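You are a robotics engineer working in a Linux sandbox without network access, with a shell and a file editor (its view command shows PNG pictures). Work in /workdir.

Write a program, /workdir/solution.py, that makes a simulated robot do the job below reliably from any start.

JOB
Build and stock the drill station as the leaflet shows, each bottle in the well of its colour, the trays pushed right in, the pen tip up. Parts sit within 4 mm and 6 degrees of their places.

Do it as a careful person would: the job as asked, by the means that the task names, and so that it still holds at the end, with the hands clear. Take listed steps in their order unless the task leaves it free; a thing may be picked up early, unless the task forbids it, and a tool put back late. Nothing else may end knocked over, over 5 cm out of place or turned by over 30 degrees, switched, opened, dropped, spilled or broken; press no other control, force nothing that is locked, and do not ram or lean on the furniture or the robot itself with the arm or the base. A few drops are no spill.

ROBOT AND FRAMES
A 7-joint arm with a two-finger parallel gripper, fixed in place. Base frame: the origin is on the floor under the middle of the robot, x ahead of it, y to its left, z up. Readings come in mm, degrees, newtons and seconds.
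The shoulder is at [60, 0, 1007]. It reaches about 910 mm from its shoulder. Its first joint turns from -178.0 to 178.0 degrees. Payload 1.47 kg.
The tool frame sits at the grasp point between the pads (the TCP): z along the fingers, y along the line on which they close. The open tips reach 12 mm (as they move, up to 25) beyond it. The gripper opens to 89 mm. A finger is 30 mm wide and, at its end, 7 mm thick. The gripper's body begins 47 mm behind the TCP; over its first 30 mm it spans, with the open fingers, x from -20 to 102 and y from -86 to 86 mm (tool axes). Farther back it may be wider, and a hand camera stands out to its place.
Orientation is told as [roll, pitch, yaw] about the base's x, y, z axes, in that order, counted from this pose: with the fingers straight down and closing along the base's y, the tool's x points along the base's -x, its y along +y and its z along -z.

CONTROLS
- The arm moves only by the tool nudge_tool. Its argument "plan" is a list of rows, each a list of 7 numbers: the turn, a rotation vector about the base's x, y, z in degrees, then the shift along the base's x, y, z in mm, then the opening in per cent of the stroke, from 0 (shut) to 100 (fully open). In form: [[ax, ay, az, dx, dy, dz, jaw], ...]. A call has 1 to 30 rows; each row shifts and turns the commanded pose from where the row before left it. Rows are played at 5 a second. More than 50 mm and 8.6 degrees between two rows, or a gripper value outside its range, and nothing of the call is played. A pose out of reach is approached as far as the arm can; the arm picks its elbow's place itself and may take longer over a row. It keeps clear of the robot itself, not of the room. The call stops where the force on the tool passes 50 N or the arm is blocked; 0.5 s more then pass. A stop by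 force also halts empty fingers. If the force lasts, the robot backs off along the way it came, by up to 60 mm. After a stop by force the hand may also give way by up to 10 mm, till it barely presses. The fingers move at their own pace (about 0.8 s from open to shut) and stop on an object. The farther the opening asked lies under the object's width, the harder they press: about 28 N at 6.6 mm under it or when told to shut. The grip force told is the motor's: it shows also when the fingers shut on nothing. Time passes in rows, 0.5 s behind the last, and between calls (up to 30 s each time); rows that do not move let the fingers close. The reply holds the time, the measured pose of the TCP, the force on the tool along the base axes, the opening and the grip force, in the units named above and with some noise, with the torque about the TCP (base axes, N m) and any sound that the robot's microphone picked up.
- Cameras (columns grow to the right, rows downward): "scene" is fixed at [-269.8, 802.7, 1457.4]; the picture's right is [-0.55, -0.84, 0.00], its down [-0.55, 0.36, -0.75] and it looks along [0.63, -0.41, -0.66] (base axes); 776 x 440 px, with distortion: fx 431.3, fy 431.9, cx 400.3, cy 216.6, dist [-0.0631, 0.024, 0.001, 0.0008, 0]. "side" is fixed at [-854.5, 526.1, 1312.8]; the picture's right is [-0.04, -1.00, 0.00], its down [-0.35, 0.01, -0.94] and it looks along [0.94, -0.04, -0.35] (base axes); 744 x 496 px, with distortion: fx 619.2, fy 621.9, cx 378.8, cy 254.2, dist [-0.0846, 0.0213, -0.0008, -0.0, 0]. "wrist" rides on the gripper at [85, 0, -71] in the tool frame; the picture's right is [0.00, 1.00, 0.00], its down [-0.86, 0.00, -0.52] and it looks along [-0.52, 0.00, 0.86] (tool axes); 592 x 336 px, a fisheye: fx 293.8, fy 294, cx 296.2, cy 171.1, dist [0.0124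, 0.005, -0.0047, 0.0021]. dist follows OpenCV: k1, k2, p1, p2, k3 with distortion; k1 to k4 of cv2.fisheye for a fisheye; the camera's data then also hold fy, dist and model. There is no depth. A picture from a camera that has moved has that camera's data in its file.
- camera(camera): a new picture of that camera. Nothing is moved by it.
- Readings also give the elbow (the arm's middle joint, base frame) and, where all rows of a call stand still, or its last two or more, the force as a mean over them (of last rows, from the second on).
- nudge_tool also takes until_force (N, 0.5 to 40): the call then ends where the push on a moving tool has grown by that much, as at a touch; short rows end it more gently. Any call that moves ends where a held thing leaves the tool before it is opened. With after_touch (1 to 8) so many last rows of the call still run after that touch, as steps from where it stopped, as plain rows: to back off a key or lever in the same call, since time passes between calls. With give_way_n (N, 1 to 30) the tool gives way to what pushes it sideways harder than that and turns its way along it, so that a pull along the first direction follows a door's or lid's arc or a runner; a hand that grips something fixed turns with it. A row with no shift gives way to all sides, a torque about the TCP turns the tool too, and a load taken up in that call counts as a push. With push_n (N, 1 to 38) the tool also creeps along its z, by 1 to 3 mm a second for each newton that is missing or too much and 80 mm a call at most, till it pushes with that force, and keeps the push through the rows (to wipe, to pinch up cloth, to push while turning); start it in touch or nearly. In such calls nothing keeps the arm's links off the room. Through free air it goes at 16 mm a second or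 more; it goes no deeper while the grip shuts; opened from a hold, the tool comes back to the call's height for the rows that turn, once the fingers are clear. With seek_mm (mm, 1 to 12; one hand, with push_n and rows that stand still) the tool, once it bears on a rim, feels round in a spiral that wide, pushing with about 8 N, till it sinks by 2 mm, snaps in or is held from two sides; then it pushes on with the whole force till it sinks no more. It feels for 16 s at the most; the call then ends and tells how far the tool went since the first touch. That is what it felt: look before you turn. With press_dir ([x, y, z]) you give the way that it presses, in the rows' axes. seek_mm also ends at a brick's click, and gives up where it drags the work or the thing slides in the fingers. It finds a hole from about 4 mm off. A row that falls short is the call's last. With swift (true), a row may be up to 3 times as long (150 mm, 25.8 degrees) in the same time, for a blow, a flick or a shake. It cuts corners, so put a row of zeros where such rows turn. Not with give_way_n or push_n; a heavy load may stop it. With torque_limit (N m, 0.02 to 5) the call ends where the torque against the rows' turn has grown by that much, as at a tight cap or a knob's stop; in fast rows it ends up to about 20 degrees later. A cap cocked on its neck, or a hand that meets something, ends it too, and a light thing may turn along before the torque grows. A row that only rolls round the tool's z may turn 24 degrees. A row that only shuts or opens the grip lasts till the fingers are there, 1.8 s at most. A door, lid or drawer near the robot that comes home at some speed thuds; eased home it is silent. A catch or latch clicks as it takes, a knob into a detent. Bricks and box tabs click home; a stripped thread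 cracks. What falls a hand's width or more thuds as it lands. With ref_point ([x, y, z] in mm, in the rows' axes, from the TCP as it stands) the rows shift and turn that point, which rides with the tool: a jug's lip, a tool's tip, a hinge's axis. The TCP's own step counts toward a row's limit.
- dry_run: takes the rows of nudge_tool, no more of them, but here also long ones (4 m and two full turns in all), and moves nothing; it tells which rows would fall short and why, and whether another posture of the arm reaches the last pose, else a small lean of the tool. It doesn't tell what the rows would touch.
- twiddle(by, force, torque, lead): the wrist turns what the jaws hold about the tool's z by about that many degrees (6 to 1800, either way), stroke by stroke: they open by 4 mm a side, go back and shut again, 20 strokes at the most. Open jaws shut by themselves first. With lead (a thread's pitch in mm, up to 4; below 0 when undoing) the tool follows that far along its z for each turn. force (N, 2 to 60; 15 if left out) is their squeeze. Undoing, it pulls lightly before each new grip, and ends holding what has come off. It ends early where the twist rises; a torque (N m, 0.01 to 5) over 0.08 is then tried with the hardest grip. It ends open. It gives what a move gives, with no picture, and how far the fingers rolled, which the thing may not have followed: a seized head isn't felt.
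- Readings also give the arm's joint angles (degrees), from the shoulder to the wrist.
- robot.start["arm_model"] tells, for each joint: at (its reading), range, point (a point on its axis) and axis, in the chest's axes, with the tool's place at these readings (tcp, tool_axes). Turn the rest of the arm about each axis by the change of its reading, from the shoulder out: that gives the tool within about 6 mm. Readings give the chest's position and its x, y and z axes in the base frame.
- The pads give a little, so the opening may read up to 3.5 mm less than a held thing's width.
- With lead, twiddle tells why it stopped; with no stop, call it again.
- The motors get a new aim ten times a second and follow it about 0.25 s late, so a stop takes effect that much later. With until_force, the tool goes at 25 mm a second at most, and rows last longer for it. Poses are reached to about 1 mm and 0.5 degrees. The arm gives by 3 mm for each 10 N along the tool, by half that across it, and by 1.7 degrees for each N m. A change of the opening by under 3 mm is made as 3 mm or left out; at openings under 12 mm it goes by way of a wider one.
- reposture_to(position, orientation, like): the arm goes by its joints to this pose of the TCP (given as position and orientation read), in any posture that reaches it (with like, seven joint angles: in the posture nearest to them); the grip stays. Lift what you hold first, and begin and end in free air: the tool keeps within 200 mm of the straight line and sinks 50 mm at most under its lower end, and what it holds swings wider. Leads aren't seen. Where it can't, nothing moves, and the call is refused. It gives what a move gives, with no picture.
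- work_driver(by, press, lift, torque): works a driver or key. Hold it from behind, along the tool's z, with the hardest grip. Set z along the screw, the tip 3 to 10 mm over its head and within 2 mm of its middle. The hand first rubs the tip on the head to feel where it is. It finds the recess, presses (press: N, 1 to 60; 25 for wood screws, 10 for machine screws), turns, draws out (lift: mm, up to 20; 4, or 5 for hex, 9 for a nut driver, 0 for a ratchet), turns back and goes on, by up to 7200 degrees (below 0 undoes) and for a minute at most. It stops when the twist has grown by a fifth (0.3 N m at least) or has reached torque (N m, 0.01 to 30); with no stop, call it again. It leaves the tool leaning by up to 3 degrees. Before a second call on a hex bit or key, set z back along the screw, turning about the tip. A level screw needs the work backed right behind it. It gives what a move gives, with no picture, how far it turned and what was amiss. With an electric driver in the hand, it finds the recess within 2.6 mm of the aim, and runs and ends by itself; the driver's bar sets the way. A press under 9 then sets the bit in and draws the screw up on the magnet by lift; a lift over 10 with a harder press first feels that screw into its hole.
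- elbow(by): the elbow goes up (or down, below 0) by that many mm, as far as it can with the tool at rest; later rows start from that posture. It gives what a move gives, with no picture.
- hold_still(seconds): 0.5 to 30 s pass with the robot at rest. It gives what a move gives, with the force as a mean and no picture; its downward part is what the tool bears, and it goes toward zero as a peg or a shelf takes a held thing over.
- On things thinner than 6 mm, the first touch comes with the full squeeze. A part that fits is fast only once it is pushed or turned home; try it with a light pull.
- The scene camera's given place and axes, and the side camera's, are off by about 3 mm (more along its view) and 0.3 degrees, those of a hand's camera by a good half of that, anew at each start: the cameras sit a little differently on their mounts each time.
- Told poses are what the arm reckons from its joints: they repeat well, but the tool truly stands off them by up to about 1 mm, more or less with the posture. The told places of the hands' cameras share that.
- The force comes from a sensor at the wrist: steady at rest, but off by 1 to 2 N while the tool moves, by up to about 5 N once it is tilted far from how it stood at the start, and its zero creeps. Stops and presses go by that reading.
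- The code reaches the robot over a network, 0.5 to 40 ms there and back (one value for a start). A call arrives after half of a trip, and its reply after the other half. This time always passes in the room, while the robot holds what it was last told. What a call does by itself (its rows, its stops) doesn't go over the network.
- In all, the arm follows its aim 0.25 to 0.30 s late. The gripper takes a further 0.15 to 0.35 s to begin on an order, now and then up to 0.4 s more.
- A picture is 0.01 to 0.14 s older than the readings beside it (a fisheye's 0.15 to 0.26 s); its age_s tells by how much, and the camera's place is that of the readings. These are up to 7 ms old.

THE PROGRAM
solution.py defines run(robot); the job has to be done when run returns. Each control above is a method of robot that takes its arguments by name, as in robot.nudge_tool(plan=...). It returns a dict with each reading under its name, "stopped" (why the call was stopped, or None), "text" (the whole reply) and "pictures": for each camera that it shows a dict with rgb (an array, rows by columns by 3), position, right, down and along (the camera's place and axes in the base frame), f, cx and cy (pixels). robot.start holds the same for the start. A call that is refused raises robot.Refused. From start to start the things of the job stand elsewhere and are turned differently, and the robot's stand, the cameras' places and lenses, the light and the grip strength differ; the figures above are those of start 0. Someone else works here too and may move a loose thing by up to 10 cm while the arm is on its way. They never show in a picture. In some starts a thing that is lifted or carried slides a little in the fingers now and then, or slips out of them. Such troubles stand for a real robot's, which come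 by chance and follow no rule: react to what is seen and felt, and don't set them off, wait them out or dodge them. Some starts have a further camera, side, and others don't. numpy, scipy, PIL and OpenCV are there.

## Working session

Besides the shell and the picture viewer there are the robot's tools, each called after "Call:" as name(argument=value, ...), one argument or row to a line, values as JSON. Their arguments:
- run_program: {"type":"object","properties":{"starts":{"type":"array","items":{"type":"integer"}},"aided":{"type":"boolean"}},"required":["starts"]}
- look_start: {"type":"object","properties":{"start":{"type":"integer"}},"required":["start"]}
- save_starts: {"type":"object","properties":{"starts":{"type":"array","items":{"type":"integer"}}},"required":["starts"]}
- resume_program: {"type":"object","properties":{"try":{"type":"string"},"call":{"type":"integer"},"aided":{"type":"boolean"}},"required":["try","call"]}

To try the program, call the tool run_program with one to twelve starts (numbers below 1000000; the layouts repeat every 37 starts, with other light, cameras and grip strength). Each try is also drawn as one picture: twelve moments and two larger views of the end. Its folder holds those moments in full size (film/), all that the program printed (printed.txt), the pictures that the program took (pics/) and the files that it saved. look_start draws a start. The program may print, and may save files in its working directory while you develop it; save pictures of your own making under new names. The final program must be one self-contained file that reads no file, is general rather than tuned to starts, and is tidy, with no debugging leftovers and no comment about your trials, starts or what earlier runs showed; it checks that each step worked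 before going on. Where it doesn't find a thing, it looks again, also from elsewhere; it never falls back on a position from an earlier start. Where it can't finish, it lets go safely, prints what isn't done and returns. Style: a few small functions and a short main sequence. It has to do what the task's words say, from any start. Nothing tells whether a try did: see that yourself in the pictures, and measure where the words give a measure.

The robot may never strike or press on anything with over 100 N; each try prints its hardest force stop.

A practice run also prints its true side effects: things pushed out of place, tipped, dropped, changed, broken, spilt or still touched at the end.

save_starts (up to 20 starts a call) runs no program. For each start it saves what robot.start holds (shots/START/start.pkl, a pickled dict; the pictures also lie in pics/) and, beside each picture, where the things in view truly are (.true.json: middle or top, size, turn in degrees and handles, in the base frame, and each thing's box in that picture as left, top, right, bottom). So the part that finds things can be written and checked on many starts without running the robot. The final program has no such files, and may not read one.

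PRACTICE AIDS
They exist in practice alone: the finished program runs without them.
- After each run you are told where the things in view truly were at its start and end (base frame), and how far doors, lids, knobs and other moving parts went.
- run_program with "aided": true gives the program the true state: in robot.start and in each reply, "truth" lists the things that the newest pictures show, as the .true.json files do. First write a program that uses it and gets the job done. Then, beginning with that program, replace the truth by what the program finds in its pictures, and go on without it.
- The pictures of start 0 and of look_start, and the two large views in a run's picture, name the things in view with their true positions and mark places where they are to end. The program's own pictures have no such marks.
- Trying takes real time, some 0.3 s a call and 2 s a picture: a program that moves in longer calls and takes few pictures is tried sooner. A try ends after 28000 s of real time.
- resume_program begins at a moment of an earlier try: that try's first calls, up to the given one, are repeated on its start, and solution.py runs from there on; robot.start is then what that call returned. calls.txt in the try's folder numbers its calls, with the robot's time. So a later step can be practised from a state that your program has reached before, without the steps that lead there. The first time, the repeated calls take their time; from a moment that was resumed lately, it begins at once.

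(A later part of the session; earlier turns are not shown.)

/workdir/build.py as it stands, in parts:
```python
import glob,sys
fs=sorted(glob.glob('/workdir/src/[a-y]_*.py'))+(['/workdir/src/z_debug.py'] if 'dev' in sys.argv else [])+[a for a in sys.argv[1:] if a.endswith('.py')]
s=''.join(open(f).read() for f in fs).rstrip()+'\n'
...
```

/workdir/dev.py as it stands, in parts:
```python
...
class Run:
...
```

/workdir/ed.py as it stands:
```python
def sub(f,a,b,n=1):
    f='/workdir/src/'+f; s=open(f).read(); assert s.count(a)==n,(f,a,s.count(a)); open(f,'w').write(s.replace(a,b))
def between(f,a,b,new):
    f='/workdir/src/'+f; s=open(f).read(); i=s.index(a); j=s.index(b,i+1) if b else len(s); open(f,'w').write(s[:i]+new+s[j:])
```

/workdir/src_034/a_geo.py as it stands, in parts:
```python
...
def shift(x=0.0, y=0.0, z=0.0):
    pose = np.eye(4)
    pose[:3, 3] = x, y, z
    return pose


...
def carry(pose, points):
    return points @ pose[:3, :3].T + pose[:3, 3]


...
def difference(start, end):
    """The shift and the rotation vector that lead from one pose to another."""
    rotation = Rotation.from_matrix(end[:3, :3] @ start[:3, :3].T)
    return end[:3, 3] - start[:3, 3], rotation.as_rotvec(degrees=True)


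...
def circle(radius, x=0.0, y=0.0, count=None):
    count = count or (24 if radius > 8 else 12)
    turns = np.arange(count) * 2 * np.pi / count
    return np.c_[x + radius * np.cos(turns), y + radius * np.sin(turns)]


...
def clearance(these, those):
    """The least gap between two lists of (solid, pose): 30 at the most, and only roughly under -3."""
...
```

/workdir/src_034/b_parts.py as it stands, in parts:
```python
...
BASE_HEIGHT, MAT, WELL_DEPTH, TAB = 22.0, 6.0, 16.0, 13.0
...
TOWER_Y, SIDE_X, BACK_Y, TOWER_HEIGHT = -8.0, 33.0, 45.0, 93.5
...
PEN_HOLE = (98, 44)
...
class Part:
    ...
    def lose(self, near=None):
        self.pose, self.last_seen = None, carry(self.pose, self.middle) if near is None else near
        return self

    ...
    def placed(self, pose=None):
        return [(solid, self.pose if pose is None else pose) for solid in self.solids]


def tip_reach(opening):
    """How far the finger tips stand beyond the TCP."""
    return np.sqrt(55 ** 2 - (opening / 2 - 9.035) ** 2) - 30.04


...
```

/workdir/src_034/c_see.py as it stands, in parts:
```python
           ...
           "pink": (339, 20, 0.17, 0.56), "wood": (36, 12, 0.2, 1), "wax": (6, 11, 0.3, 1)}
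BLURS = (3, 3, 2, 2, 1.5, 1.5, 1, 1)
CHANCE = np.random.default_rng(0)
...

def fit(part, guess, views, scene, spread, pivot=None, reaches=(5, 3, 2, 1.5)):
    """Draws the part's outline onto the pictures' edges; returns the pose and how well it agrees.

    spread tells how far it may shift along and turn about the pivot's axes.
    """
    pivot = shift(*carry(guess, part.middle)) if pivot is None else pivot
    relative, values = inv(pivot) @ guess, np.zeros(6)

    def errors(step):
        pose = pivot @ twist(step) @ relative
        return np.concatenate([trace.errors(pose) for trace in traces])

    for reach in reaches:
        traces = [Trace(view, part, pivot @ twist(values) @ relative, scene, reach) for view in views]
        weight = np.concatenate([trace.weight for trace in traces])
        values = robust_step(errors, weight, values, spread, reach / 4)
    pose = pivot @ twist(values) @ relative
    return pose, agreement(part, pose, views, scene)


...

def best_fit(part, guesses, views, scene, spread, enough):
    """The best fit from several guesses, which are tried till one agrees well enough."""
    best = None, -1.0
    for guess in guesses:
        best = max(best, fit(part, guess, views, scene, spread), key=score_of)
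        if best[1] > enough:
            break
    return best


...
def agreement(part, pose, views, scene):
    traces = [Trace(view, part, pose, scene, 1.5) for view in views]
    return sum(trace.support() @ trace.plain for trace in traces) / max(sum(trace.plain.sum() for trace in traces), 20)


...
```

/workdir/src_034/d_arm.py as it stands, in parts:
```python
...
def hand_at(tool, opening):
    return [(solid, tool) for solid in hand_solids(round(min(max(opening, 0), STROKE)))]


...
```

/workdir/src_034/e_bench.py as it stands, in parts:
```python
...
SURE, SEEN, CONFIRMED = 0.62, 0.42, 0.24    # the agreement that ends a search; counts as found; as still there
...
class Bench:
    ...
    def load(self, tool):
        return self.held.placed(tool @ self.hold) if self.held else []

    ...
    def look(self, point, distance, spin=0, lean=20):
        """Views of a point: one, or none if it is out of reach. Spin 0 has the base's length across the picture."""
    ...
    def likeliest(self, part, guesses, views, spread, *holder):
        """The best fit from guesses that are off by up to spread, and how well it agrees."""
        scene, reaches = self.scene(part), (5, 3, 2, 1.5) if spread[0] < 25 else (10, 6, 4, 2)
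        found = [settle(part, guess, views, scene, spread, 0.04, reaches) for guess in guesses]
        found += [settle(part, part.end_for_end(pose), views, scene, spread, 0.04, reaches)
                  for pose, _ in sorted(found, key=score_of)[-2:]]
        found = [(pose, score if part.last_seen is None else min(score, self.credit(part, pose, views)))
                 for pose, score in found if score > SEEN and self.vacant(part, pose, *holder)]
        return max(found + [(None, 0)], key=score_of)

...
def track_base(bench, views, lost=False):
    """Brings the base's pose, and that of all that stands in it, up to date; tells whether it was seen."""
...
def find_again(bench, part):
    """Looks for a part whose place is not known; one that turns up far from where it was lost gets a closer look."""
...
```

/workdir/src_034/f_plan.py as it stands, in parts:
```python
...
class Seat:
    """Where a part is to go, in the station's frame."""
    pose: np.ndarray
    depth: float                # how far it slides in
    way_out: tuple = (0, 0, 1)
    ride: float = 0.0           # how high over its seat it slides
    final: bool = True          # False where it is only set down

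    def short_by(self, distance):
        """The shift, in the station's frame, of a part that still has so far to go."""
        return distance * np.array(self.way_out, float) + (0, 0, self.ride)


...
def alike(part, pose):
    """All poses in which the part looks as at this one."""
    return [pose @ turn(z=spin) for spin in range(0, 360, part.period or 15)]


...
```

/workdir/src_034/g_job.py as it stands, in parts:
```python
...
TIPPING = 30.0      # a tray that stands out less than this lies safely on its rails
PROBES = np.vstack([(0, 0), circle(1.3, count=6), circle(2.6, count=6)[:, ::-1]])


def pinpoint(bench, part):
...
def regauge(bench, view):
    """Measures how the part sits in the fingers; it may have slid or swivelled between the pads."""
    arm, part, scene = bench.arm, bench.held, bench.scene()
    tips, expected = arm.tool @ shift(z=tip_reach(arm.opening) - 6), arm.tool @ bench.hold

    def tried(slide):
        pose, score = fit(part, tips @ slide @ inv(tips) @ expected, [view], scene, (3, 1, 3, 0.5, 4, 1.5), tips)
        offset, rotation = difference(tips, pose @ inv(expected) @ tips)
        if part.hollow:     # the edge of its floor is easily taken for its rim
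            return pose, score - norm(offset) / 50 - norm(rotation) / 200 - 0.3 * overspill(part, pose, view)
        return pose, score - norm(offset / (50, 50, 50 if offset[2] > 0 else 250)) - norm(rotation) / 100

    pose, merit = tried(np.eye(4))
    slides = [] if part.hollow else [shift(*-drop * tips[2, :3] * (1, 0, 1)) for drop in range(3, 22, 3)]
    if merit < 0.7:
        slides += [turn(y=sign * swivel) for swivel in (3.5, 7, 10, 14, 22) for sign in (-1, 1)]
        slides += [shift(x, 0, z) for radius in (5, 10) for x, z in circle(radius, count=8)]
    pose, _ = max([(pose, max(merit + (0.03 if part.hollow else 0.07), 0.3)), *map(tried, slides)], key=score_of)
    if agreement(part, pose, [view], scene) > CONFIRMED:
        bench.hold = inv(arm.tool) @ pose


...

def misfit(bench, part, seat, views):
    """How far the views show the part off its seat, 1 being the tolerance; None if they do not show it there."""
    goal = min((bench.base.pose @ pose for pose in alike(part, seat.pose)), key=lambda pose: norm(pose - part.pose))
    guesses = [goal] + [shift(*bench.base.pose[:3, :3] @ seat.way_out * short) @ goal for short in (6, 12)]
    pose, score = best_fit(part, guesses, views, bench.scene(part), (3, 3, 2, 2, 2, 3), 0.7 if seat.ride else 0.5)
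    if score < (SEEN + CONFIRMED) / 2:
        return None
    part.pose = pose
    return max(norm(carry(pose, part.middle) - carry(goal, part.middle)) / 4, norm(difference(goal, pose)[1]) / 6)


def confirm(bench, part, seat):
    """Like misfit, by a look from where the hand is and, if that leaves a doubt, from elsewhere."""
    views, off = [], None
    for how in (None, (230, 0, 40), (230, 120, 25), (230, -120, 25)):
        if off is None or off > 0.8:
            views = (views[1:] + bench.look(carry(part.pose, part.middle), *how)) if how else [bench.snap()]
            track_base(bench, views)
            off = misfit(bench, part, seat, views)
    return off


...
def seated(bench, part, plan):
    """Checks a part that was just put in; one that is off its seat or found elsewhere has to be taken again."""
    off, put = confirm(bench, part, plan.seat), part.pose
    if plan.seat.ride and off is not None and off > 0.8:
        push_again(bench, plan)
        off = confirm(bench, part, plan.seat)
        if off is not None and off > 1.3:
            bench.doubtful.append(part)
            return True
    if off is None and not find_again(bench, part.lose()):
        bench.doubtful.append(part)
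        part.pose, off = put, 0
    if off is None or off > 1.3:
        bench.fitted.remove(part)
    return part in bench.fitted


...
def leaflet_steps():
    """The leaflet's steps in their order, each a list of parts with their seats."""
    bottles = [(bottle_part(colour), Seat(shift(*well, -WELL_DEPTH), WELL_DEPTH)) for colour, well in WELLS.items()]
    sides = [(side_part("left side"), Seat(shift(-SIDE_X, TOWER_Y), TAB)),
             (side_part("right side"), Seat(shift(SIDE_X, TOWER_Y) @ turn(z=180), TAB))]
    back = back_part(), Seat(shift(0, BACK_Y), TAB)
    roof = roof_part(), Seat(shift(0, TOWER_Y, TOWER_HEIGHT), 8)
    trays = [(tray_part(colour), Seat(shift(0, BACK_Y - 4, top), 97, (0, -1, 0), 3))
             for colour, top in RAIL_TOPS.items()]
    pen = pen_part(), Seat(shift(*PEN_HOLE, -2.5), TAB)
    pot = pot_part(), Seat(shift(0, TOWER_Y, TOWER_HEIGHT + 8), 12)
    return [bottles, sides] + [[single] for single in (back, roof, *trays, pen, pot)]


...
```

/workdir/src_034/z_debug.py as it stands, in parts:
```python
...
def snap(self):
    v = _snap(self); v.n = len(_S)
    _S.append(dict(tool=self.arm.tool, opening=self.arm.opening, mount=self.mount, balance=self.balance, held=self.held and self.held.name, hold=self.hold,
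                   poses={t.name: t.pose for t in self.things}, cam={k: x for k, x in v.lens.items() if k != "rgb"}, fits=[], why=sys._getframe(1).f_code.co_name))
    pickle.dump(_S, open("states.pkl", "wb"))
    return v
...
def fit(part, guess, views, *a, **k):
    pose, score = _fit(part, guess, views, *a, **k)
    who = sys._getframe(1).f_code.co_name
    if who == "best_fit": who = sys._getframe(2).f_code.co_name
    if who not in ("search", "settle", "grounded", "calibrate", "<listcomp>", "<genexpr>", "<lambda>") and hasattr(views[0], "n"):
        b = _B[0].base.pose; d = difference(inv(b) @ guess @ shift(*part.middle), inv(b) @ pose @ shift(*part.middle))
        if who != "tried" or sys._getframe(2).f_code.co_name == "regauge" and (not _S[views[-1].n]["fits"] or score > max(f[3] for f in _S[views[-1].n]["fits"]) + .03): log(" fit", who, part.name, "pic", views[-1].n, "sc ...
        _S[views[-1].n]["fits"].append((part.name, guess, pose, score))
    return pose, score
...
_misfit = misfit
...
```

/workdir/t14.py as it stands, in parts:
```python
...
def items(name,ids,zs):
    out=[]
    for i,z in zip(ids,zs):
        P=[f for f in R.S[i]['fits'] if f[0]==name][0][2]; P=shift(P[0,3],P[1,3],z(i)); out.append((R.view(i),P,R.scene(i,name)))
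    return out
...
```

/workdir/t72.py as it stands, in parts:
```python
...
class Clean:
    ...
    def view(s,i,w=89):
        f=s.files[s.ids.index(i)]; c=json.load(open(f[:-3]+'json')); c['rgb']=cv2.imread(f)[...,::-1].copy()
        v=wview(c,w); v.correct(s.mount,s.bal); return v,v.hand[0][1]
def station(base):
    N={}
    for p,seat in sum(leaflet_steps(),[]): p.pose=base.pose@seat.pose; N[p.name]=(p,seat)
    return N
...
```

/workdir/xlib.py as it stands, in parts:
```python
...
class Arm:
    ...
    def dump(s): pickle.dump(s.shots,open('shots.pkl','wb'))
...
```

```bash
cd /workdir && cp -r src src_035 && python - <<'E'
from ed import sub,between
sub('f_plan.py','''    final: bool = True          # False where it is only set down
''','''    final: bool = True          # False where it is only set down
    proof: float = SURE         # the agreement that shows the part to be in; less where little of it can be seen
''')
sub('g_job.py','''PROBES = np.vstack([(0, 0), circle(1.3, count=6), circle(2.6, count=6)[:, ::-1]])
''','''PROBES = np.vstack([(0, 0), circle(1.3, count=6), circle(2.6, count=6)[:, ::-1]])
STRAYS = np.vstack([circle(5, count=8), circle(10, count=8), circle(15, count=12)])     # how a part may be off
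''')
sub('g_job.py','''    tips, expected = arm.tool @ shift(z=tip_reach(arm.opening) - 6), arm.tool @ bench.hold
''','''    tips, expected = arm.tool @ shift(z=tip_reach(arm.opening) - 6), arm.tool @ bench.hold
    pads = hand_at(arm.tool, arm.opening - 2)[:4]
''')
sub('g_job.py','''        if part.hollow:     # the edge''','''        if clearance(part.placed(pose), pads) > 1:      # the fingers would not be holding it
            return pose, -1.0
        if part.hollow:     # the edge''')
sub('g_job.py','''[shift(x, 0, z) for radius in (5, 10) for x, z in circle(radius, count=8)]''','''[shift(x, 0, z) for x, z in STRAYS]''')
between('g_job.py','def misfit(bench','def confirm(bench','''def seat_near(bench, part, seat):
    """Of the poses in which the part would sit right, the one nearest to its own."""
    return min((bench.base.pose @ pose for pose in alike(part, seat.pose)), key=lambda pose: norm(pose - part.pose))


def misfit(bench, part, seat):
    """How far the part is off its seat, 1 being the tolerance."""
    goal = seat_near(bench, part, seat)
    offset, rotation = difference(goal @ shift(*part.middle), part.pose @ shift(*part.middle))
    return max(norm(offset) / 4, norm(rotation) / 6)


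def sighted(bench, part, seat, views):
    """Looks for the part in its seat, short of it, and on the rim round it; tells whether it is there."""
    goal, axes, scene = seat_near(bench, part, seat), bench.base.pose[:3, :3], bench.scene(part)
    rim = [] if seat.ride else [(x, y, seat.depth) for x, y in STRAYS]
    for offsets in (np.outer((0, 6, 12), seat.way_out), rim):
        guesses = [shift(*axes @ offset) @ goal for offset in offsets]
        pose, score = best_fit(part, guesses, views, scene, (3, 3, 2, 2, 2, 3), 0.7 if seat.ride else seat.proof + 0.08)
        if score > seat.proof:
            part.pose = pose
            return True
    return False


''')
sub('g_job.py','''    """Like misfit, by a look from where the hand is and, if that leaves a doubt, from elsewhere."""
    views, off = [], None
''','''    """The part's misfit, or None, by a look from where the hand is and, if that leaves a doubt, from elsewhere."""
    off = None
''')
sub('g_job.py','''            views = (views[1:] + bench.look(carry(part.pose, part.middle), *how)) if how else [bench.snap()]
            track_base(bench, views)
            off = misfit(bench, part, seat, views)
''','''            views = bench.look(carry(part.pose, part.middle), *how) if how else [bench.snap()]
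            if views:
                track_base(bench, views)
                off = misfit(bench, part, seat) if sighted(bench, part, seat, views) else off
''')
sub('g_job.py','''    if off is None and not find_again(bench, part.lose()):
        bench.doubtful.append(part)
        part.pose, off = put, 0
    if off is None or off > 1.3:
        bench.fitted.remove(part)
''','''    if off is None and not find_again(bench, part.lose()):
        bench.doubtful.append(part)
        part.pose = put
    elif misfit(bench, part, seat) > 1.3:
        bench.fitted.remove(part)
''')
sub('g_job.py','''Seat(shift(0, BACK_Y - 4, top), 97, (0, -1, 0), 3))''','''Seat(shift(0, BACK_Y - 4, top), 97, (0, -1, 0), 3, proof=0.33))''')
sub('g_job.py','''Seat(shift(*PEN_HOLE, -2.5), TAB)''','''Seat(shift(*PEN_HOLE, -2.5), TAB, proof=SEEN)''')
sub('z_debug.py','''def misfit(bench, part, seat, views):
    r = _misfit(bench, part, seat, views);''','''def misfit(bench, part, seat):
    r = _misfit(bench, part, seat);''')
E
awk 'length>120' src/[a-g]_*.py; sed -n '/^def seat_near/,/^def recover/p;/^def seated/,/^def assemble/p' src/g_job.py; cat ed.py
```

```text
def seat_near(bench, part, seat):
    """Of the poses in which the part would sit right, the one nearest to its own."""
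    return min((bench.base.pose @ pose for pose in alike(part, seat.pose)), key=lambda pose: norm(pose - part.pose))


def misfit(bench, part, seat):
    """How far the part is off its seat, 1 being the tolerance."""
    goal = seat_near(bench, part, seat)
    offset, rotation = difference(goal @ shift(*part.middle), part.pose @ shift(*part.middle))
    return max(norm(offset) / 4, norm(rotation) / 6)


def sighted(bench, part, seat, views):
    """Looks for the part in its seat, short of it, and on the rim round it; tells whether it is there."""
    goal, axes, scene = seat_near(bench, part, seat), bench.base.pose[:3, :3], bench.scene(part)
    rim = [] if seat.ride else [(x, y, seat.depth) for x, y in STRAYS]
    for offsets in (np.outer((0, 6, 12), seat.way_out), rim):
        guesses = [shift(*axes @ offset) @ goal for offset in offsets]
        pose, score = best_fit(part, guesses, views, scene, (3, 3, 2, 2, 2, 3), 0.7 if seat.ride else seat.proof + 0.08)
        if score > seat.proof:
            part.pose = pose
            return True
    return False


def confirm(bench, part, seat):
    """The part's misfit, or None, by a look from where the hand is and, if that leaves a doubt, from elsewhere."""
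    off = None
    for how in (None, (230, 0, 40), (230, 120, 25), (230, -120, 25)):
        if off is None or off > 0.8:
            views = bench.look(carry(part.pose, part.middle), *how) if how else [bench.snap()]
            if views:
                track_base(bench, views)
                off = misfit(bench, part, seat) if sighted(bench, part, seat, views) else off
    return off


def recover(bench, part):
def seated(bench, part, plan):
    """Checks a part that was just put in; one that is off its seat or found elsewhere has to be taken again."""
    off, put = confirm(bench, part, plan.seat), part.pose
    if plan.seat.ride and off is not None and off > 0.8:
        push_again(bench, plan)
        off = confirm(bench, part, plan.seat)
        if off is not None and off > 1.3:
            bench.doubtful.append(part)
            return True
    if off is None and not find_again(bench, part.lose()):
        bench.doubtful.append(part)
        part.pose = put
    elif misfit(bench, part, seat) > 1.3:
        bench.fitted.remove(part)
    return part in bench.fitted


def assemble(bench, part, seat, may_wait):
def sub(f,a,b,n=1):
    f='/workdir/src/'+f; s=open(f).read(); assert s.count(a)==n,(f,a,s.count(a)); open(f,'w').write(s.replace(a,b))
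def between(f,a,b,new):
    f='/workdir/src/'+f; s=open(f).read(); i=s.index(a); j=s.index(b,i+1) if b else len(s); open(f,'w').write(s[:i]+new+s[j:])
```

```bash
cd /workdir && python - <<'E'
from ed import sub
sub('g_job.py','''    elif misfit(bench, part, seat) > 1.3:''','''    elif misfit(bench, part, plan.seat) > 1.3:''')
sub('z_debug.py','''if who == "best_fit": who = sys._getframe(2).f_code.co_name''','''if who == "best_fit": who = sys._getframe(2).f_code.co_name.replace("sighted", "misfit")''')
E
cat > t76.py <<'E'
from t72 import *
import time
C=Clean('035_start1003',(452,363,-47.3)); B=C.base.pose; N=station(C.base); pot,seat=N['wax pot']
scene=C.base.placed()+[x for n,(p,_) in N.items() if p is not pot for x in p.placed()]
class A: pass
b=A(); b.base=C.base; b.scene=lambda *a:scene
for i,w in ((1220,42),(1224,89)):
    pot.pose=B@seat.pose; t=time.time(); r=sighted(b,pot,seat,[C.view(i,w)[0]]); print(i,r,(inv(B@seat.pose)@pot.pose)[:3,3].round(1),misfit(b,pot,seat),time.time()-t)
hold0=inv(pot.grips[0].tool)
for st in ((0,0),(-1,0),(1,1),(-1,-1),(.6,13.6)):
  H=shift(st[0],0,st[1])@hold0
  for i in (1203,1208,1212):
    v,tool=C.view(i,32); b.arm=A(); b.arm.tool=tool; b.arm.opening=32; b.held=pot; b.hold=H
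    regauge(b,v); H=b.hold; print(st,i,'regauge',(H@inv(hold0))[:3,3].round(1),round(agreement(pot,tool@H,[v],scene),2))
pickle.dump(dict(base=B,mount=C.mount,bal=C.bal),open('c1003.pkl','wb'))
E
python t76.py
cat > t77.py <<'E'
# regauge and the seat check, now against then, on saved runs
from dev import *
import sys
class A: pass
SEATS={p.name:s for p,s in sum(leaflet_steps(),[])}
for d in sorted(glob.glob('runs/'+sys.argv[1])):
    run=d.split('/')[1]; R=Run(run); n=m=0
    old={}; exec(compile(''.join(open(f).read() for f in sorted(glob.glob('src_035/[a-y]_*.py'))),'old','exec'),old)
    for i,s in enumerate(R.S):
        b=A(); b.base=R.parts['base']; b.base.pose=s['poses']['base']
        if s['why']=='line_up' and s['held'] and s['opening']>2.5:
            p=R.parts[s['held']]; b.arm=A(); b.arm.tool=s['tool']; b.arm.opening=s['opening']; b.held=p; sc=R.scene(i); b.scene=lambda *a:sc; v=R.view(i); H=[]
            for f in (old['regauge'],regauge): b.hold=s['hold']; f(b,v); H.append(b.hold)
            o,r=difference(H[0]@shift(*p.middle),H[1]@shift(*p.middle)); n+=1
            if norm(o)>.7 or norm(r)>.7: print(run,i,p.name,'differs',o.round(1),r.round(1),[round(agreement(p,s['tool']@h,[v],sc),2) for h in H],flush=True)
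        if s['why']=='confirm':
            name=[f[0] for f in s['fits'] if f[0]!='base'][0]; p=R.parts[name]; p.pose=s['poses'][name]; sc=R.scene(i,name); b.scene=lambda *a:sc
            seat=SEATS[name]; r=sighted(b,p,seat,[R.view(i)]); off=r and misfit(b,p,seat); m+=1
            if (not r or off>.8) and 'tray' not in name: print(run,i,name,'first look',r,off and round(off,2),'old score %.2f'%max(f[3] for f in s['fits'] if f[0]==name),flush=True)
    print(run,n,m,flush=True)
E
(timeout 560 python t77.py '033_*' > o1.txt 2>&1 & timeout 560 python t77.py '030_*' > o2.txt 2>&1; wait); cat o1.txt o2.txt
```

```text
1220 False [-0. -0.  0.] 0.0 0.5611076354980469
1224 False [-0. -0.  0.] 0.0 0.533339262008667
(0, 0) 1203 regauge [14.  -0.  -1.9] 0.83
(0, 0) 1208 regauge [14.2 -0.1 -2.1] 0.95
(0, 0) 1212 regauge [14.2 -0.1 -2.2] 0.9
(-1, 0) 1203 regauge [13.8  0.  -1.6] 0.78
(-1, 0) 1208 regauge [14.1 -0.1 -2. ] 0.95
(-1, 0) 1212 regauge [14.2 -0.1 -2.1] 0.9
(1, 1) 1203 regauge [15.4 -0.2 -3.7] 0.83
(1, 1) 1208 regauge [14.8 -0.2 -2.8] 0.93
(1, 1) 1212 regauge [14.6 -0.2 -2.6] 0.88
(-1, -1) 1203 regauge [14.  -0.  -1.9] 0.82
(-1, -1) 1208 regauge [14.2 -0.1 -2.1] 0.94
(-1, -1) 1212 regauge [14.2 -0.1 -2.2] 0.9
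(0.6, 13.6) 1203 regauge [ 1.7 -0.   9.6] 0.42
(0.6, 13.6) 1208 regauge [1.8 0.  9.4] 0.45
(0.6, 13.6) 1212 regauge [2.  0.2 9.3] 0.51
033_start201 30 orange bottle first look False False old score 0.50
033_start201 52 18
033_start208 99 pen first look True 2.97 old score 0.47
033_start208 37 18
033_start214 39 teal bottle first look True 1.5 old score 0.69
033_start214 39 18
033_start215 28 green bottle first look True 1.53 old score 0.67
033_start215 27 12
033_start216 38 18
033_start217 37 18
033_start218 37 18
033_start219 62 pink bottle first look True 1.43 old score 0.70
033_start219 37 18
033_start220 38 18
033_start221 58 pink bottle first look True 1.45 old score 0.64
033_start221 104 pen first look True 1.5 old score 0.46
033_start221 37 18
033_start222 37 18
033_start59 99 pen first look True 1.54 old score 0.53
033_start59 37 18
030_start200 37 18
030_start201 1 0
030_start202 37 18
030_start203 23 yellow bottle first look True 1.48 old score 0.57
030_start203 36 18
030_start204 42 18
030_start205 37 18
030_start206 37 18
030_start207 99 pen first look True 2.94 old score 0.49
030_start207 37 18
030_start208 20 10
030_start209 35 yellow bottle first look True 1.48 old score 0.65
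030_start209 39 18
030_start212 69 back first look True 1.53 old score 0.68
030_start212 39 18
030_start213 42 18
```

```bash
cd /workdir && cat > t78.py <<'E'
from t72 import *
import time
C=Clean('035_start1003',(452,363,-47.3)); B=C.base.pose; N=station(C.base); pot,seat=N['wax pot']
scene=C.base.placed()+[x for n,(p,_) in N.items() if p is not pot for x in p.placed()]; goal=B@seat.pose
for i,w in ((1220,42),(1224,89)):
    v=[C.view(i,w)[0]]
    for name,G,kw in (('strays',STRAYS,{}),('strays wide',STRAYS,dict(reaches=(10,6,4,2))),('grid',[g for g in product(range(-18,19,3),repeat=2) if norm(g)<19],{})):
      for sp in ((3,3,2,2,2,3),(8,8,1,3,3,3)):
        t=time.time(); P,s=max((fit(pot,goal@shift(x,y,12),v,scene,sp,**kw) for x,y in G),key=score_of); print(i,name,sp,(inv(goal)@P)[:3,3].round(1),round(s,2),'%.1fs'%(time.time()-t))
E
python t78.py
```

```text
1220 strays (3, 3, 2, 2, 2, 3) [ 0.2 14.  12.3] 0.4 0.4s
1220 strays (8, 8, 1, 3, 3, 3) [ 0.1 13.7 12. ] 0.42 0.4s
1220 strays wide (3, 3, 2, 2, 2, 3) [-4.1 14.8 12.3] 0.9 0.4s
1220 strays wide (8, 8, 1, 3, 3, 3) [-4.1 14.7 12.1] 0.9 0.4s
1220 grid (3, 3, 2, 2, 2, 3) [-4.2 15.1 12.7] 0.91 1.9s
1220 grid (8, 8, 1, 3, 3, 3) [-4.2 14.7 12.1] 0.9 1.9s
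1224 strays (3, 3, 2, 2, 2, 3) [-0.3 -5.3 11.9] 0.46 0.4s
1224 strays (8, 8, 1, 3, 3, 3) [-0.3 -5.4 12. ] 0.45 0.4s
1224 strays wide (3, 3, 2, 2, 2, 3) [-4.9 16.1 12.3] 0.82 0.4s
1224 strays wide (8, 8, 1, 3, 3, 3) [-5.  16.5 12. ] 0.84 0.4s
1224 grid (3, 3, 2, 2, 2, 3) [-5.2 16.4 11.8] 0.83 1.8s
1224 grid (8, 8, 1, 3, 3, 3) [-5.1 16.2 12. ] 0.85 1.8s
```

```bash
cd /workdir && python - <<'E'
from ed import sub,between
sub('c_see.py','''BLURS = (3''','''NARROW, WIDE = (5, 3, 2, 1.5), (10, 6, 4, 2)    # how far, in pixels, the rounds of a fit reach for an edge
BLURS = (3''')
sub('c_see.py','''reaches=(5, 3, 2, 1.5)''','''reaches=NARROW''',2)
sub('c_see.py','''def best_fit(part, guesses, views, scene, spread, enough):''','''def best_fit(part, guesses, views, scene, spread, enough, reaches=NARROW):''')
sub('c_see.py','''fit(part, guess, views, scene, spread), key=score_of)''','''fit(part, guess, views, scene, spread, reaches=reaches), key=score_of)''')
sub('e_bench.py','''(5, 3, 2, 1.5) if spread[0] < 25 else (10, 6, 4, 2)''','''NARROW if spread[0] < 25 else WIDE''')
between('g_job.py','def sighted(bench','def confirm(bench','''def sighted(bench, part, seat, views):
    """Looks for the part in its seat, short of it, and on the rim round it; tells whether it is there."""
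    goal, enough = seat_near(bench, part, seat), 0.7 if seat.ride else max(seat.proof, 0.5)
    rim = [] if seat.ride else [(x, y, seat.depth) for x, y in STRAYS]
    for offsets, reaches in ((np.outer((0, 6, 12), seat.way_out), NARROW), (rim, WIDE)):
        guesses = [shift(*bench.base.pose[:3, :3] @ offset) @ goal for offset in offsets]
        pose, score = best_fit(part, guesses, views, bench.scene(part), (3, 3, 2, 2, 2, 3), enough, reaches)
        if score > seat.proof:
            part.pose = pose
            return True
    return False


''')
E
awk 'length>120' src/[a-g]_*.py; python t76.py | head -2; sed -i 's/if s\[.why.\]==.line_up./if 0/' t77.py; (timeout 560 python t77.py '033_*' > o1.txt 2>&1 & timeout 560 python t77.py '02[679]_*' > o2.txt 2>&1; wait); cat o1.txt o2.txt | grep -v "^0.._start[0-9]* 0 "
python - <<'E'
import pickle,base64,zlib
from util import load
c=pickle.load(open('/workdir/c1003.pkl','rb')); s0=load(1003%37)
print(c['base'].round(2))
E
```

```text
1220 True [-4.1 14.8 12.3] 4.938249072746422 0.3873136043548584
1224 True [-5.  15.7 13. ] 5.230759608783927 0.2232224941253662
033_start201 30 orange bottle first look False False old score 0.50
033_start208 99 pen first look True 2.97 old score 0.47
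033_start221 104 pen first look True 1.5 old score 0.46
033_start59 99 pen first look True 1.54 old score 0.53
026_start11 104 pen first look True 2.96 old score 0.46
026_start35 18 orange bottle first look True 1.52 old score 0.51
027_start40 105 pen first look True 2.96 old score 0.46
027_start45 53 pink bottle first look True 1.53 old score 0.60
027_start45 68 back first look True 3.03 old score 0.54
027_start51 106 pen first look False False old score 0.32
029_start73 99 pen first look False False old score 0.36
029_start85 104 pen first look True 1.52 old score 0.52
[[ 6.8000e-01  7.4000e-01 -0.0000e+00  4.5288e+02]
 [-7.4000e-01  6.8000e-01 -0.0000e+00  3.6372e+02]
 [ 0.0000e+00  0.0000e+00  1.0000e+00  7.6126e+02]
 [ 0.0000e+00  0.0000e+00  0.0000e+00  1.0000e+00]]
```

```bash
cd /workdir; ls; wc -l src/*.py; cat resume.py
```

```text
a.png
all_truth.txt
b1.py
b2.py
build.py
c1003.pkl
cal0.npy
col1.py
dev.py
ed.py
ends.py
ends2.py
leaflets.pkl
lg.sh
m1.py
m2.py
m3.py
meas.py
meas35.py
o1.txt
o2.txt
pen28.pkl
pen4.pkl
pics
r.py
reg.pkl
resume.py
runs
shots
skipb.py
solution.py
src
src_017
src_021
src_022
src_023
src_026
src_027
src_028
src_029
src_032
src_034
src_035
start0
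t1.py
t10.py
t11.py
t12.py
t13.py
t14.py
t15.py
t16.py
t17.py
t18.py
t19.py
t2.py
t20.py
t21.py
t22.py
t23.py
t24.py
t25.py
t26.py
t27.py
t28.py
t29.py
t3.py
t30.py
t31.py
t32.py
t33.py
t34.py
t35.py
t36.py
t37.py
t38.py
t39.py
t4.py
t40.py
t41.py
t42.py
t43.py
t44.py
t45.py
t46.py
t47.py
t48.py
t49.py
t5.py
t50.py
t51.py
t52.py
t53.py
t54.py
t55.py
t56.py
t57.py
t58.py
t59.py
t6.py
t60.py
t61.py
t62.py
t63.py
t64.py
t65.py
t66.py
t67.py
t68.py
t69.py
t69b.py
t7.py
t70.py
t71.py
t72.py
t73.py
t74.py
t75.py
t76.py
t77.py
t78.py
t8.py
t9.py
util.py
v
x1.py
x2.py
x3.py
xlib.py
  161 src/a_geo.py
  219 src/b_parts.py
  327 src/c_see.py
  191 src/d_arm.py
  291 src/e_bench.py
  208 src/f_plan.py
  378 src/g_job.py
  121 src/z_debug.py
 1896 total
"""resume.py RUN PIC [body.py]: writes r.py which restores the bench as at that picture; prints the call number."""
import sys,pickle,base64,re,zlib
from util import load
d,pic=sys.argv[1],int(sys.argv[2]); S=pickle.load(open(f'runs/{d}/states.pkl','rb')); pic%=len(S); st=dict(S[pic])
calls=[l.split() for l in open(f'runs/{d}/calls.txt')]; n=[int(c[0]) for c in calls if c[-1]=='camera'][pic]
s0=pickle.load(open(f'runs/{d}/start.pkl','rb')) if __import__('os').path.exists(f'runs/{d}/start.pkl') else load(int(d.split('start')[1])%37)
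for name,g,P,sc in st['fits']:
    if sc>.42 and name!=st['held']: st['poses'][name]=P
st.update(fits=None,cam=None,model={k:s0[k] for k in('arm_model','chest position')})
body=open(sys.argv[3]).read() if len(sys.argv)>3 else 'def body(bench, steps):\n    build(bench, [[s] for s in steps if s[0] not in bench.fitted])\n'
open('r.py','w').write(f'''
import base64, zlib
{body}
def _run(robot):
    st = pickle.loads(zlib.decompress(base64.b64decode({base64.b64encode(zlib.compress(pickle.dumps(st)))!r})))
    robot.start.update(st["model"])
    bench, steps = Bench(robot), sum(leaflet_steps(), [])
    bench.things += [p for p, _ in steps] + [bench.rack, leaflet_part()]
    for t in bench.things:
        t.pose = st["poses"].get(t.name)
        if t.name == st["held"]: bench.held, bench.hold, bench.arm.jaw = t, st["hold"], 0
    if not bench.held: bench.arm.jaw = bench.arm.opening
    bench.mount, bench.balance = st["mount"], st["balance"]
    bench.fitted = [p for p, seat in steps if p.pose is not None and p is not bench.held and norm((p.pose - bench.base.pose @ seat.pose)[:3, 3]) < 8]
    body(bench, steps)
''')
print('resume at call',n,'held',st['held'],st['why'])
```

```bash
cd /workdir; cat src/g_job.py
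```

```text
# ---------------------------------------------------------------- handling

TIPPING = 30.0      # a tray that stands out less than this lies safely on its rails
PROBES = np.vstack([(0, 0), circle(1.3, count=6), circle(2.6, count=6)[:, ::-1]])
STRAYS = np.vstack([circle(5, count=8), circle(10, count=8), circle(15, count=12)])     # how a part may be off


def pinpoint(bench, part):
    """Measures the part's place from close by, unless the camera of a leaning hand looks past it."""
    view, scene, middle = bench.snap(), bench.scene(part), carry(part.pose, part.middle)
    if Trace(view, part, part.pose, scene, 1).plain.sum() > 20:
        pose, score = settle(part, part.pose, [view], scene, (5, 5, 1), 0.15)
        if score < CONFIRMED or norm((carry(pose, part.middle) - middle)[:2]) > 6:
            part.mirages.append(middle)
            raise Setback(f"the {part.name} is not where it was")
        part.pose = pose


def take(bench, part, plan):
    """Goes over the part, makes sure of its place, grips it and lifts it."""
    arm, grip, way = bench.arm, plan.grip, plan.taking
    arm.grip(way.opening)
    bench.travel(way.hover, plan.start)
    for height in (32, 6):
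        pinpoint(bench, part)
        tool = part.pose @ grip.tool
        arm.align(shift(z=arm.aim[2, 3] - tool[2, 3]) @ tool)
        if arm.glide(shift(z=height) @ tool, 4, until_force=5):
            raise Fumbled(f"the fingers met something at the {part.name}")
    if arm.glide(tool, 1, until_force=3) and arm.tool[2, 3] - tool[2, 3] > 4:
        raise Fumbled(f"the fingers met something at the {part.name}")
    arm.grip(0)
    if not -4.5 < arm.opening - grip.width < 2:
        raise Fumbled(f"the fingers missed the {part.name}")
    astray = carry(inv(arm.tool), tool[:3, 3]) * (1, 0, 1)
    bench.held, bench.hold = part, shift(*astray) @ inv(grip.tool)
    bench.check(arm.advance(20 * UP, 3))
    bench.check(arm.glide(shift(z=way.rise) @ tool))


def rake(bench, part):
    """Draws a part that the fingers cannot get round into the open, with their tips behind it or on its top."""
    arm, (way, bite, stroke) = bench.arm, Planner(bench, part).raking()
    bench.travel(way.hover, way.postures[0][1])
    arm.grip(0)
    arm.align(way.hover)
    if not arm.glide(shift(z=10) @ way.tool, 5, until_force=4) and arm.advance(-26 * UP, 1, until_force=3):
        arm.advance(-bite * UP)
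        if arm.advance(stroke, 2, until_force=2.5 if bite < 0 else 5):
            part.snags.append(unit(stroke))
    arm.advance(way.rise * UP, 10)
    part.lose(carry(part.pose, part.middle) + stroke)


def regauge(bench, view):
    """Measures how the part sits in the fingers; it may have slid or swivelled between the pads."""
    arm, part, scene = bench.arm, bench.held, bench.scene()
    tips, expected = arm.tool @ shift(z=tip_reach(arm.opening) - 6), arm.tool @ bench.hold
    pads = hand_at(arm.tool, arm.opening - 2)[:4]

    def tried(slide):
        pose, score = fit(part, tips @ slide @ inv(tips) @ expected, [view], scene, (3, 1, 3, 0.5, 4, 1.5), tips)
        offset, rotation = difference(tips, pose @ inv(expected) @ tips)
        if clearance(part.placed(pose), pads) > 1:      # the fingers would not be holding it
            return pose, -1.0
        if part.hollow:     # the edge of its floor is easily taken for its rim
            return pose, score - norm(offset) / 50 - norm(rotation) / 200 - 0.3 * overspill(part, pose, view)
        return pose, score - norm(offset / (50, 50, 50 if offset[2] > 0 else 250)) - norm(rotation) / 100

    pose, merit = tried(np.eye(4))
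    slides = [] if part.hollow else [shift(*-drop * tips[2, :3] * (1, 0, 1)) for drop in range(3, 22, 3)]
    if merit < 0.7:
        slides += [turn(y=sign * swivel) for swivel in (3.5, 7, 10, 14, 22) for sign in (-1, 1)]
        slides += [shift(x, 0, z) for x, z in STRAYS]
    pose, _ = max([(pose, max(merit + (0.03 if part.hollow else 0.07), 0.3)), *map(tried, slides)], key=score_of)
    if agreement(part, pose, [view], scene) > CONFIRMED:
        bench.hold = inv(arm.tool) @ pose


def line_up(bench, plan):
    """Takes a picture of the held part and the base; returns the lane, or raises if the plan no longer fits."""
    view, middle = bench.snap(), bench.base.pose[:3, 3]
    bench.check_load()
    regauge(bench, view)
    if plan.seat.final and not track_base(bench, [view]):
        track_base(bench, bench.look(middle, 330) + bench.look(middle, 330, 30, 35), lost=True)
        raise Setback("the base is not where it was")
    offset, rotation = difference(plan.grip.tool, inv(bench.hold))
    if norm(offset) > 4.5 or norm(rotation) > 4:
        raise Setback(f"the {bench.held.name} has shifted in the fingers")
    return Lane(bench, plan)


class Lane:
    """The hand's last straight way, on which it brings a part into its seat."""

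    def __init__(self, bench, plan):
        self.arm, self.seat, self.axes = bench.arm, plan.seat, bench.base.pose[:3, :3]
        self.home, self.out = bench.base.pose @ plan.goal @ inv(bench.hold), self.axes @ plan.seat.way_out
        self.idle = self.arm.force      # what the sensor reads while the hand touches nothing

    def at(self, distance, aside=(0, 0)):
        return shift(*self.axes @ (self.seat.short_by(distance) + (*aside, 0))) @ self.home

    def to_go(self):
        return (self.arm.tool[:3, 3] - self.home[:3, 3]) @ self.out

    def press(self, distance, stride, force):
        """Goes on from where the hand is till so much is left to go; tells whether a touch stopped it."""
        return self.arm.advance((distance - self.to_go()) * self.out, stride, until_force=force)

    def ease(self):
        """Gives way a little to what pushes the part across the lane."""
        push = self.arm.force - self.idle
        across = push - (push @ self.out) * self.out
        if norm(across) > 0.8:
            self.arm.advance(unit(across))

    def enter(self):
        """Goes to the lane's mouth: over it first, then down."""
        mouth = self.at(self.seat.depth + 8)
        return (self.arm.glide(shift(z=self.arm.aim[2, 3] - mouth[2, 3]) @ mouth)
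                or self.arm.glide(mouth, 5, until_force=6))

    def lower_in(self):
        """Lowers the part into its hole; where it bears on the rim, tries again a little to each side."""
        arm, depth = self.arm, self.seat.depth
        for aside in PROBES:
            arm.align(self.at(depth + 3, aside))
            if not (self.press(depth - 4.5, 0.7, 3) and self.press(depth - 4.5, 0.7, 3)):
                if self.press(-3, 1, 5) and self.to_go() > 2.5:
                    self.press(-3, 1, 8)
                return self.to_go() < depth / 2
            if arm.opening < 2.5:
                break
        return False

    def slide_in(self):
        """Slides the part most of the way in over its rails, and lowers it onto them."""
        arm, depth = self.arm, self.seat.depth
        for aside in (0, -1, 1, -2, 2):
            arm.align(self.at(depth + 4, (aside, 0)))
            if not (self.press(depth - 10, 1, 3) and self.press(depth - 10, 1, 3)) or arm.opening < 2.5:
                break
        for stride, force in ((4, 3), (2, 3), (2, 4), (2, 5), (2, 5)):
            if 15 < self.to_go() < depth - 6 and self.press(10, stride, force):
                self.ease()
        if self.to_go() < TIPPING:
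            arm.advance(-(self.seat.ride + 2) * UP, 0.5, until_force=2)
        return self.to_go() < TIPPING

    def sound(self):
        """Feels for the rim beside the hole; tells how much lower the part hangs than it was thought to."""
        self.arm.align(self.at(self.seat.depth + 28, (4, 4)))
        return self.to_go() - self.seat.depth if self.press(self.seat.depth - 6, 1, 3) else 0.0

    def push_home(self, end):
        """Pushes a tray right in with a corner of the shut fingers, till its handle ends at this point."""
        arm, room = self.arm, min(self.to_go(), TIPPING) + 14
        corners = carry(self.at(0), np.array([(x, 0, tip_reach(0)) for x in span(30)]))
        self.home = shift(*end - min(corners, key=self.out.dot)) @ self.home
        arm.advance((room - self.to_go()) * self.out, 8)
        arm.grip(0)
        if arm.opening > 2.5:
            return arm.grip(arm.opening + 10)
        if not arm.glide(self.at(room - 4), 2, until_force=3):
            arm.align(arm.aim)
            if not (self.press(1, 1.5, 4) and self.press(1, 1.5, 4)):
                arm.align(self.at(0))

    def leave(self, rise):
        self.arm.advance(25 * self.out, 8)
        self.arm.advance(self.out * (60, 60, 0) + max(rise - 25 * self.out[2], 0) * UP)


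def insert(bench, plan):
    """Brings the held part from over its seat into it; returns the lane by which the hand went."""
    arm, seat = bench.arm, plan.seat
    lane = line_up(bench, plan)
    stopped = lane.enter()
    bench.check(lane.to_go() > seat.depth + 28 and stopped)
    if not seat.depth:
        lane.press(-12, 1, 3)
        return lane
    if not stopped:
        lane = line_up(bench, plan)
        if lane.slide_in() if seat.ride else lane.lower_in():
            return lane
    arm.advance((seat.depth + 8 + 20 * (not seat.ride) - lane.to_go()) * lane.out, 5)
    bench.check_load()
    if not seat.ride:
        sag = lane.sound()
        bench.hold = inv(arm.tool) @ shift(z=-sag) @ arm.tool @ bench.hold
    raise Setback(f"the {bench.held.name} does not go in")


def deliver(bench, plan):
    """Carries the held part to the plan's seat, puts it in and lets go."""
    arm, part, seat = bench.arm, bench.held, plan.seat
    bench.travel(plan.placing.hover, plan.end)
    lane = insert(bench, plan)
    bench.check_load()
    part.pose, bench.held = arm.tool @ bench.hold, None
    arm.grip(plan.placing.opening)
    if seat.ride:
        part.pose = bench.base.pose @ plan.goal
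        lane.push_home(carry(part.pose, HANDLE_END))
    lane.leave(plan.placing.rise)
    if seat.final:
        bench.fitted.append(part)
    else:
        part.lose()


def push_again(bench, plan):
    """Comes back to a tray that still stands out."""
    lane = Lane(bench, plan)
    bench.arm.grip(0)
    bench.travel(plan.placing.hover, plan.end)
    bench.check(lane.enter())
    lane.push_home(carry(bench.base.pose @ plan.goal, HANDLE_END))
    lane.leave(plan.placing.rise)


def seat_near(bench, part, seat):
    """Of the poses in which the part would sit right, the one nearest to its own."""
    return min((bench.base.pose @ pose for pose in alike(part, seat.pose)), key=lambda pose: norm(pose - part.pose))


def misfit(bench, part, seat):
    """How far the part is off its seat, 1 being the tolerance."""
    goal = seat_near(bench, part, seat)
    offset, rotation = difference(goal @ shift(*part.middle), part.pose @ shift(*part.middle))
    return max(norm(offset) / 4, norm(rotation) / 6)


def sighted(bench, part, seat, views):
    """Looks for the part in its seat, short of it, and on the rim round it; tells whether it is there."""
    goal, enough = seat_near(bench, part, seat), 0.7 if seat.ride else max(seat.proof, 0.5)
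    rim = [] if seat.ride else [(x, y, seat.depth) for x, y in STRAYS]
    for offsets, reaches in ((np.outer((0, 6, 12), seat.way_out), NARROW), (rim, WIDE)):
        guesses = [shift(*bench.base.pose[:3, :3] @ offset) @ goal for offset in offsets]
        pose, score = best_fit(part, guesses, views, bench.scene(part), (3, 3, 2, 2, 2, 3), enough, reaches)
        if score > seat.proof:
            part.pose = pose
            return True
    return False


def confirm(bench, part, seat):
    """The part's misfit, or None, by a look from where the hand is and, if that leaves a doubt, from elsewhere."""
    off = None
    for how in (None, (230, 0, 40), (230, 120, 25), (230, -120, 25)):
        if off is None or off > 0.8:
            views = bench.look(carry(part.pose, part.middle), *how) if how else [bench.snap()]
            if views:
                track_base(bench, views)
                off = misfit(bench, part, seat) if sighted(bench, part, seat, views) else off
    return off


def recover(bench, part):
    """After a setback, brings the hand into free air; a part that it does not hold has to be looked for."""
    arm = bench.arm
    if bench.held and arm.opening < 2.5:
        bench.held = None
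        part.lose(arm.tool[:3, 3])
    elif not bench.held and part.pose is not None and part not in bench.fitted:
        part.lose()
    if not bench.held:
        arm.grip(max(arm.jaw, arm.opening + 10))
    arm.advance(max(bench.table[2, 3] + 190 - arm.tool[2, 3], 0) * UP, 10)


def seated(bench, part, plan):
    """Checks a part that was just put in; one that is off its seat or found elsewhere has to be taken again."""
    off, put = confirm(bench, part, plan.seat), part.pose
    if plan.seat.ride and off is not None and off > 0.8:
        push_again(bench, plan)
        off = confirm(bench, part, plan.seat)
        if off is not None and off > 1.3:
            bench.doubtful.append(part)
            return True
    if off is None and not find_again(bench, part.lose()):
        bench.doubtful.append(part)
        part.pose = put
    elif misfit(bench, part, plan.seat) > 1.3:
        bench.fitted.remove(part)
    return part in bench.fitted


def assemble(bench, part, seat, may_wait):
    """Brings one part into its seat, trying again after a setback; tells whether it is there.

    A part that may wait is left alone if it is hemmed in.
    """
    fumbles, retries, bench.barred = 0, 0, []
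    for _ in range(30):
        try:
            if part in bench.fitted:
                if seated(bench, part, plan):
                    return True
            elif bench.held:
                deliver(bench, plan := Planner(bench, part).onward(bench.hold, [plan.seat] if retries < 5 else []))
            elif part.pose is None and not find_again(bench, part):
                return False
            elif fumbles < 2 and (plan := Planner(bench, part).move(seat)):
                retries = 0
                take(bench, part, plan)
                deliver(bench, plan)
            elif may_wait:
                return False
            else:
                fumbles, bench.barred = 0, []
                rake(bench, part)
        except Setback as setback:
            print(setback)
            fumbles, retries = fumbles + isinstance(setback, Fumbled), retries + 1
            recover(bench, part)
            if part in bench.fitted and retries > 3:
                break
    if part not in bench.fitted:
        raise Setback(f"giving up at the {part.name}")
    bench.doubtful.append(part)
    return True


def put_down(bench):
    """Lets go of what the hand still holds: at a free place, or else straight below."""
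    try:
        deliver(bench, Planner(bench, bench.held).onward(bench.hold, []))
    except Setback:
        bench.arm.advance(-400 * UP, 10, until_force=4)
        bench.arm.grip(bench.arm.opening + 15)
        bench.arm.advance(100 * UP)


def leaflet_steps():
    """The leaflet's steps in their order, each a list of parts with their seats."""
    bottles = [(bottle_part(colour), Seat(shift(*well, -WELL_DEPTH), WELL_DEPTH)) for colour, well in WELLS.items()]
    sides = [(side_part("left side"), Seat(shift(-SIDE_X, TOWER_Y), TAB)),
             (side_part("right side"), Seat(shift(SIDE_X, TOWER_Y) @ turn(z=180), TAB))]
    back = back_part(), Seat(shift(0, BACK_Y), TAB)
    roof = roof_part(), Seat(shift(0, TOWER_Y, TOWER_HEIGHT), 8)
    trays = [(tray_part(colour), Seat(shift(0, BACK_Y - 4, top), 97, (0, -1, 0), 3, proof=0.33))
             for colour, top in RAIL_TOPS.items()]
    pen = pen_part(), Seat(shift(*PEN_HOLE, -2.5), TAB, proof=SEEN)
    pot = pot_part(), Seat(shift(0, TOWER_Y, TOWER_HEIGHT + 8), 12)
    return [bottles, sides] + [[single] for single in (back, roof, *trays, pen, pot)]


def build(bench, steps):
    """Does the steps in order. Within one, a part that is hemmed in or not found waits for the others."""
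    for step in steps:
        waiting = [(part, seat) for part, seat in step if not assemble(bench, part, seat, may_wait=len(step) > 1)]
        for part, seat in waiting:
            if not assemble(bench, part, seat, may_wait=False):
                raise Setback(f"giving up at the {part.name}")
    bench.arm.advance(60 * UP)


def report(bench, parts):
    missing = [part.name for part in parts if part not in bench.fitted]
    unsure = [f"{part.name} (put in, but not seen in its seat)" for part in bench.fitted if part in bench.doubtful]
    print("not done:", ", ".join(missing + unsure) or "nothing")


def run(robot):
    bench, steps = Bench(robot), leaflet_steps()
    parts = [part for step in steps for part, _ in step]
    try:
        survey(bench, parts)
        build(bench, steps)
    except (Setback, robot.Refused) as setback:
        print(setback)
        if bench.held:
            put_down(bench)
    report(bench, parts)
```

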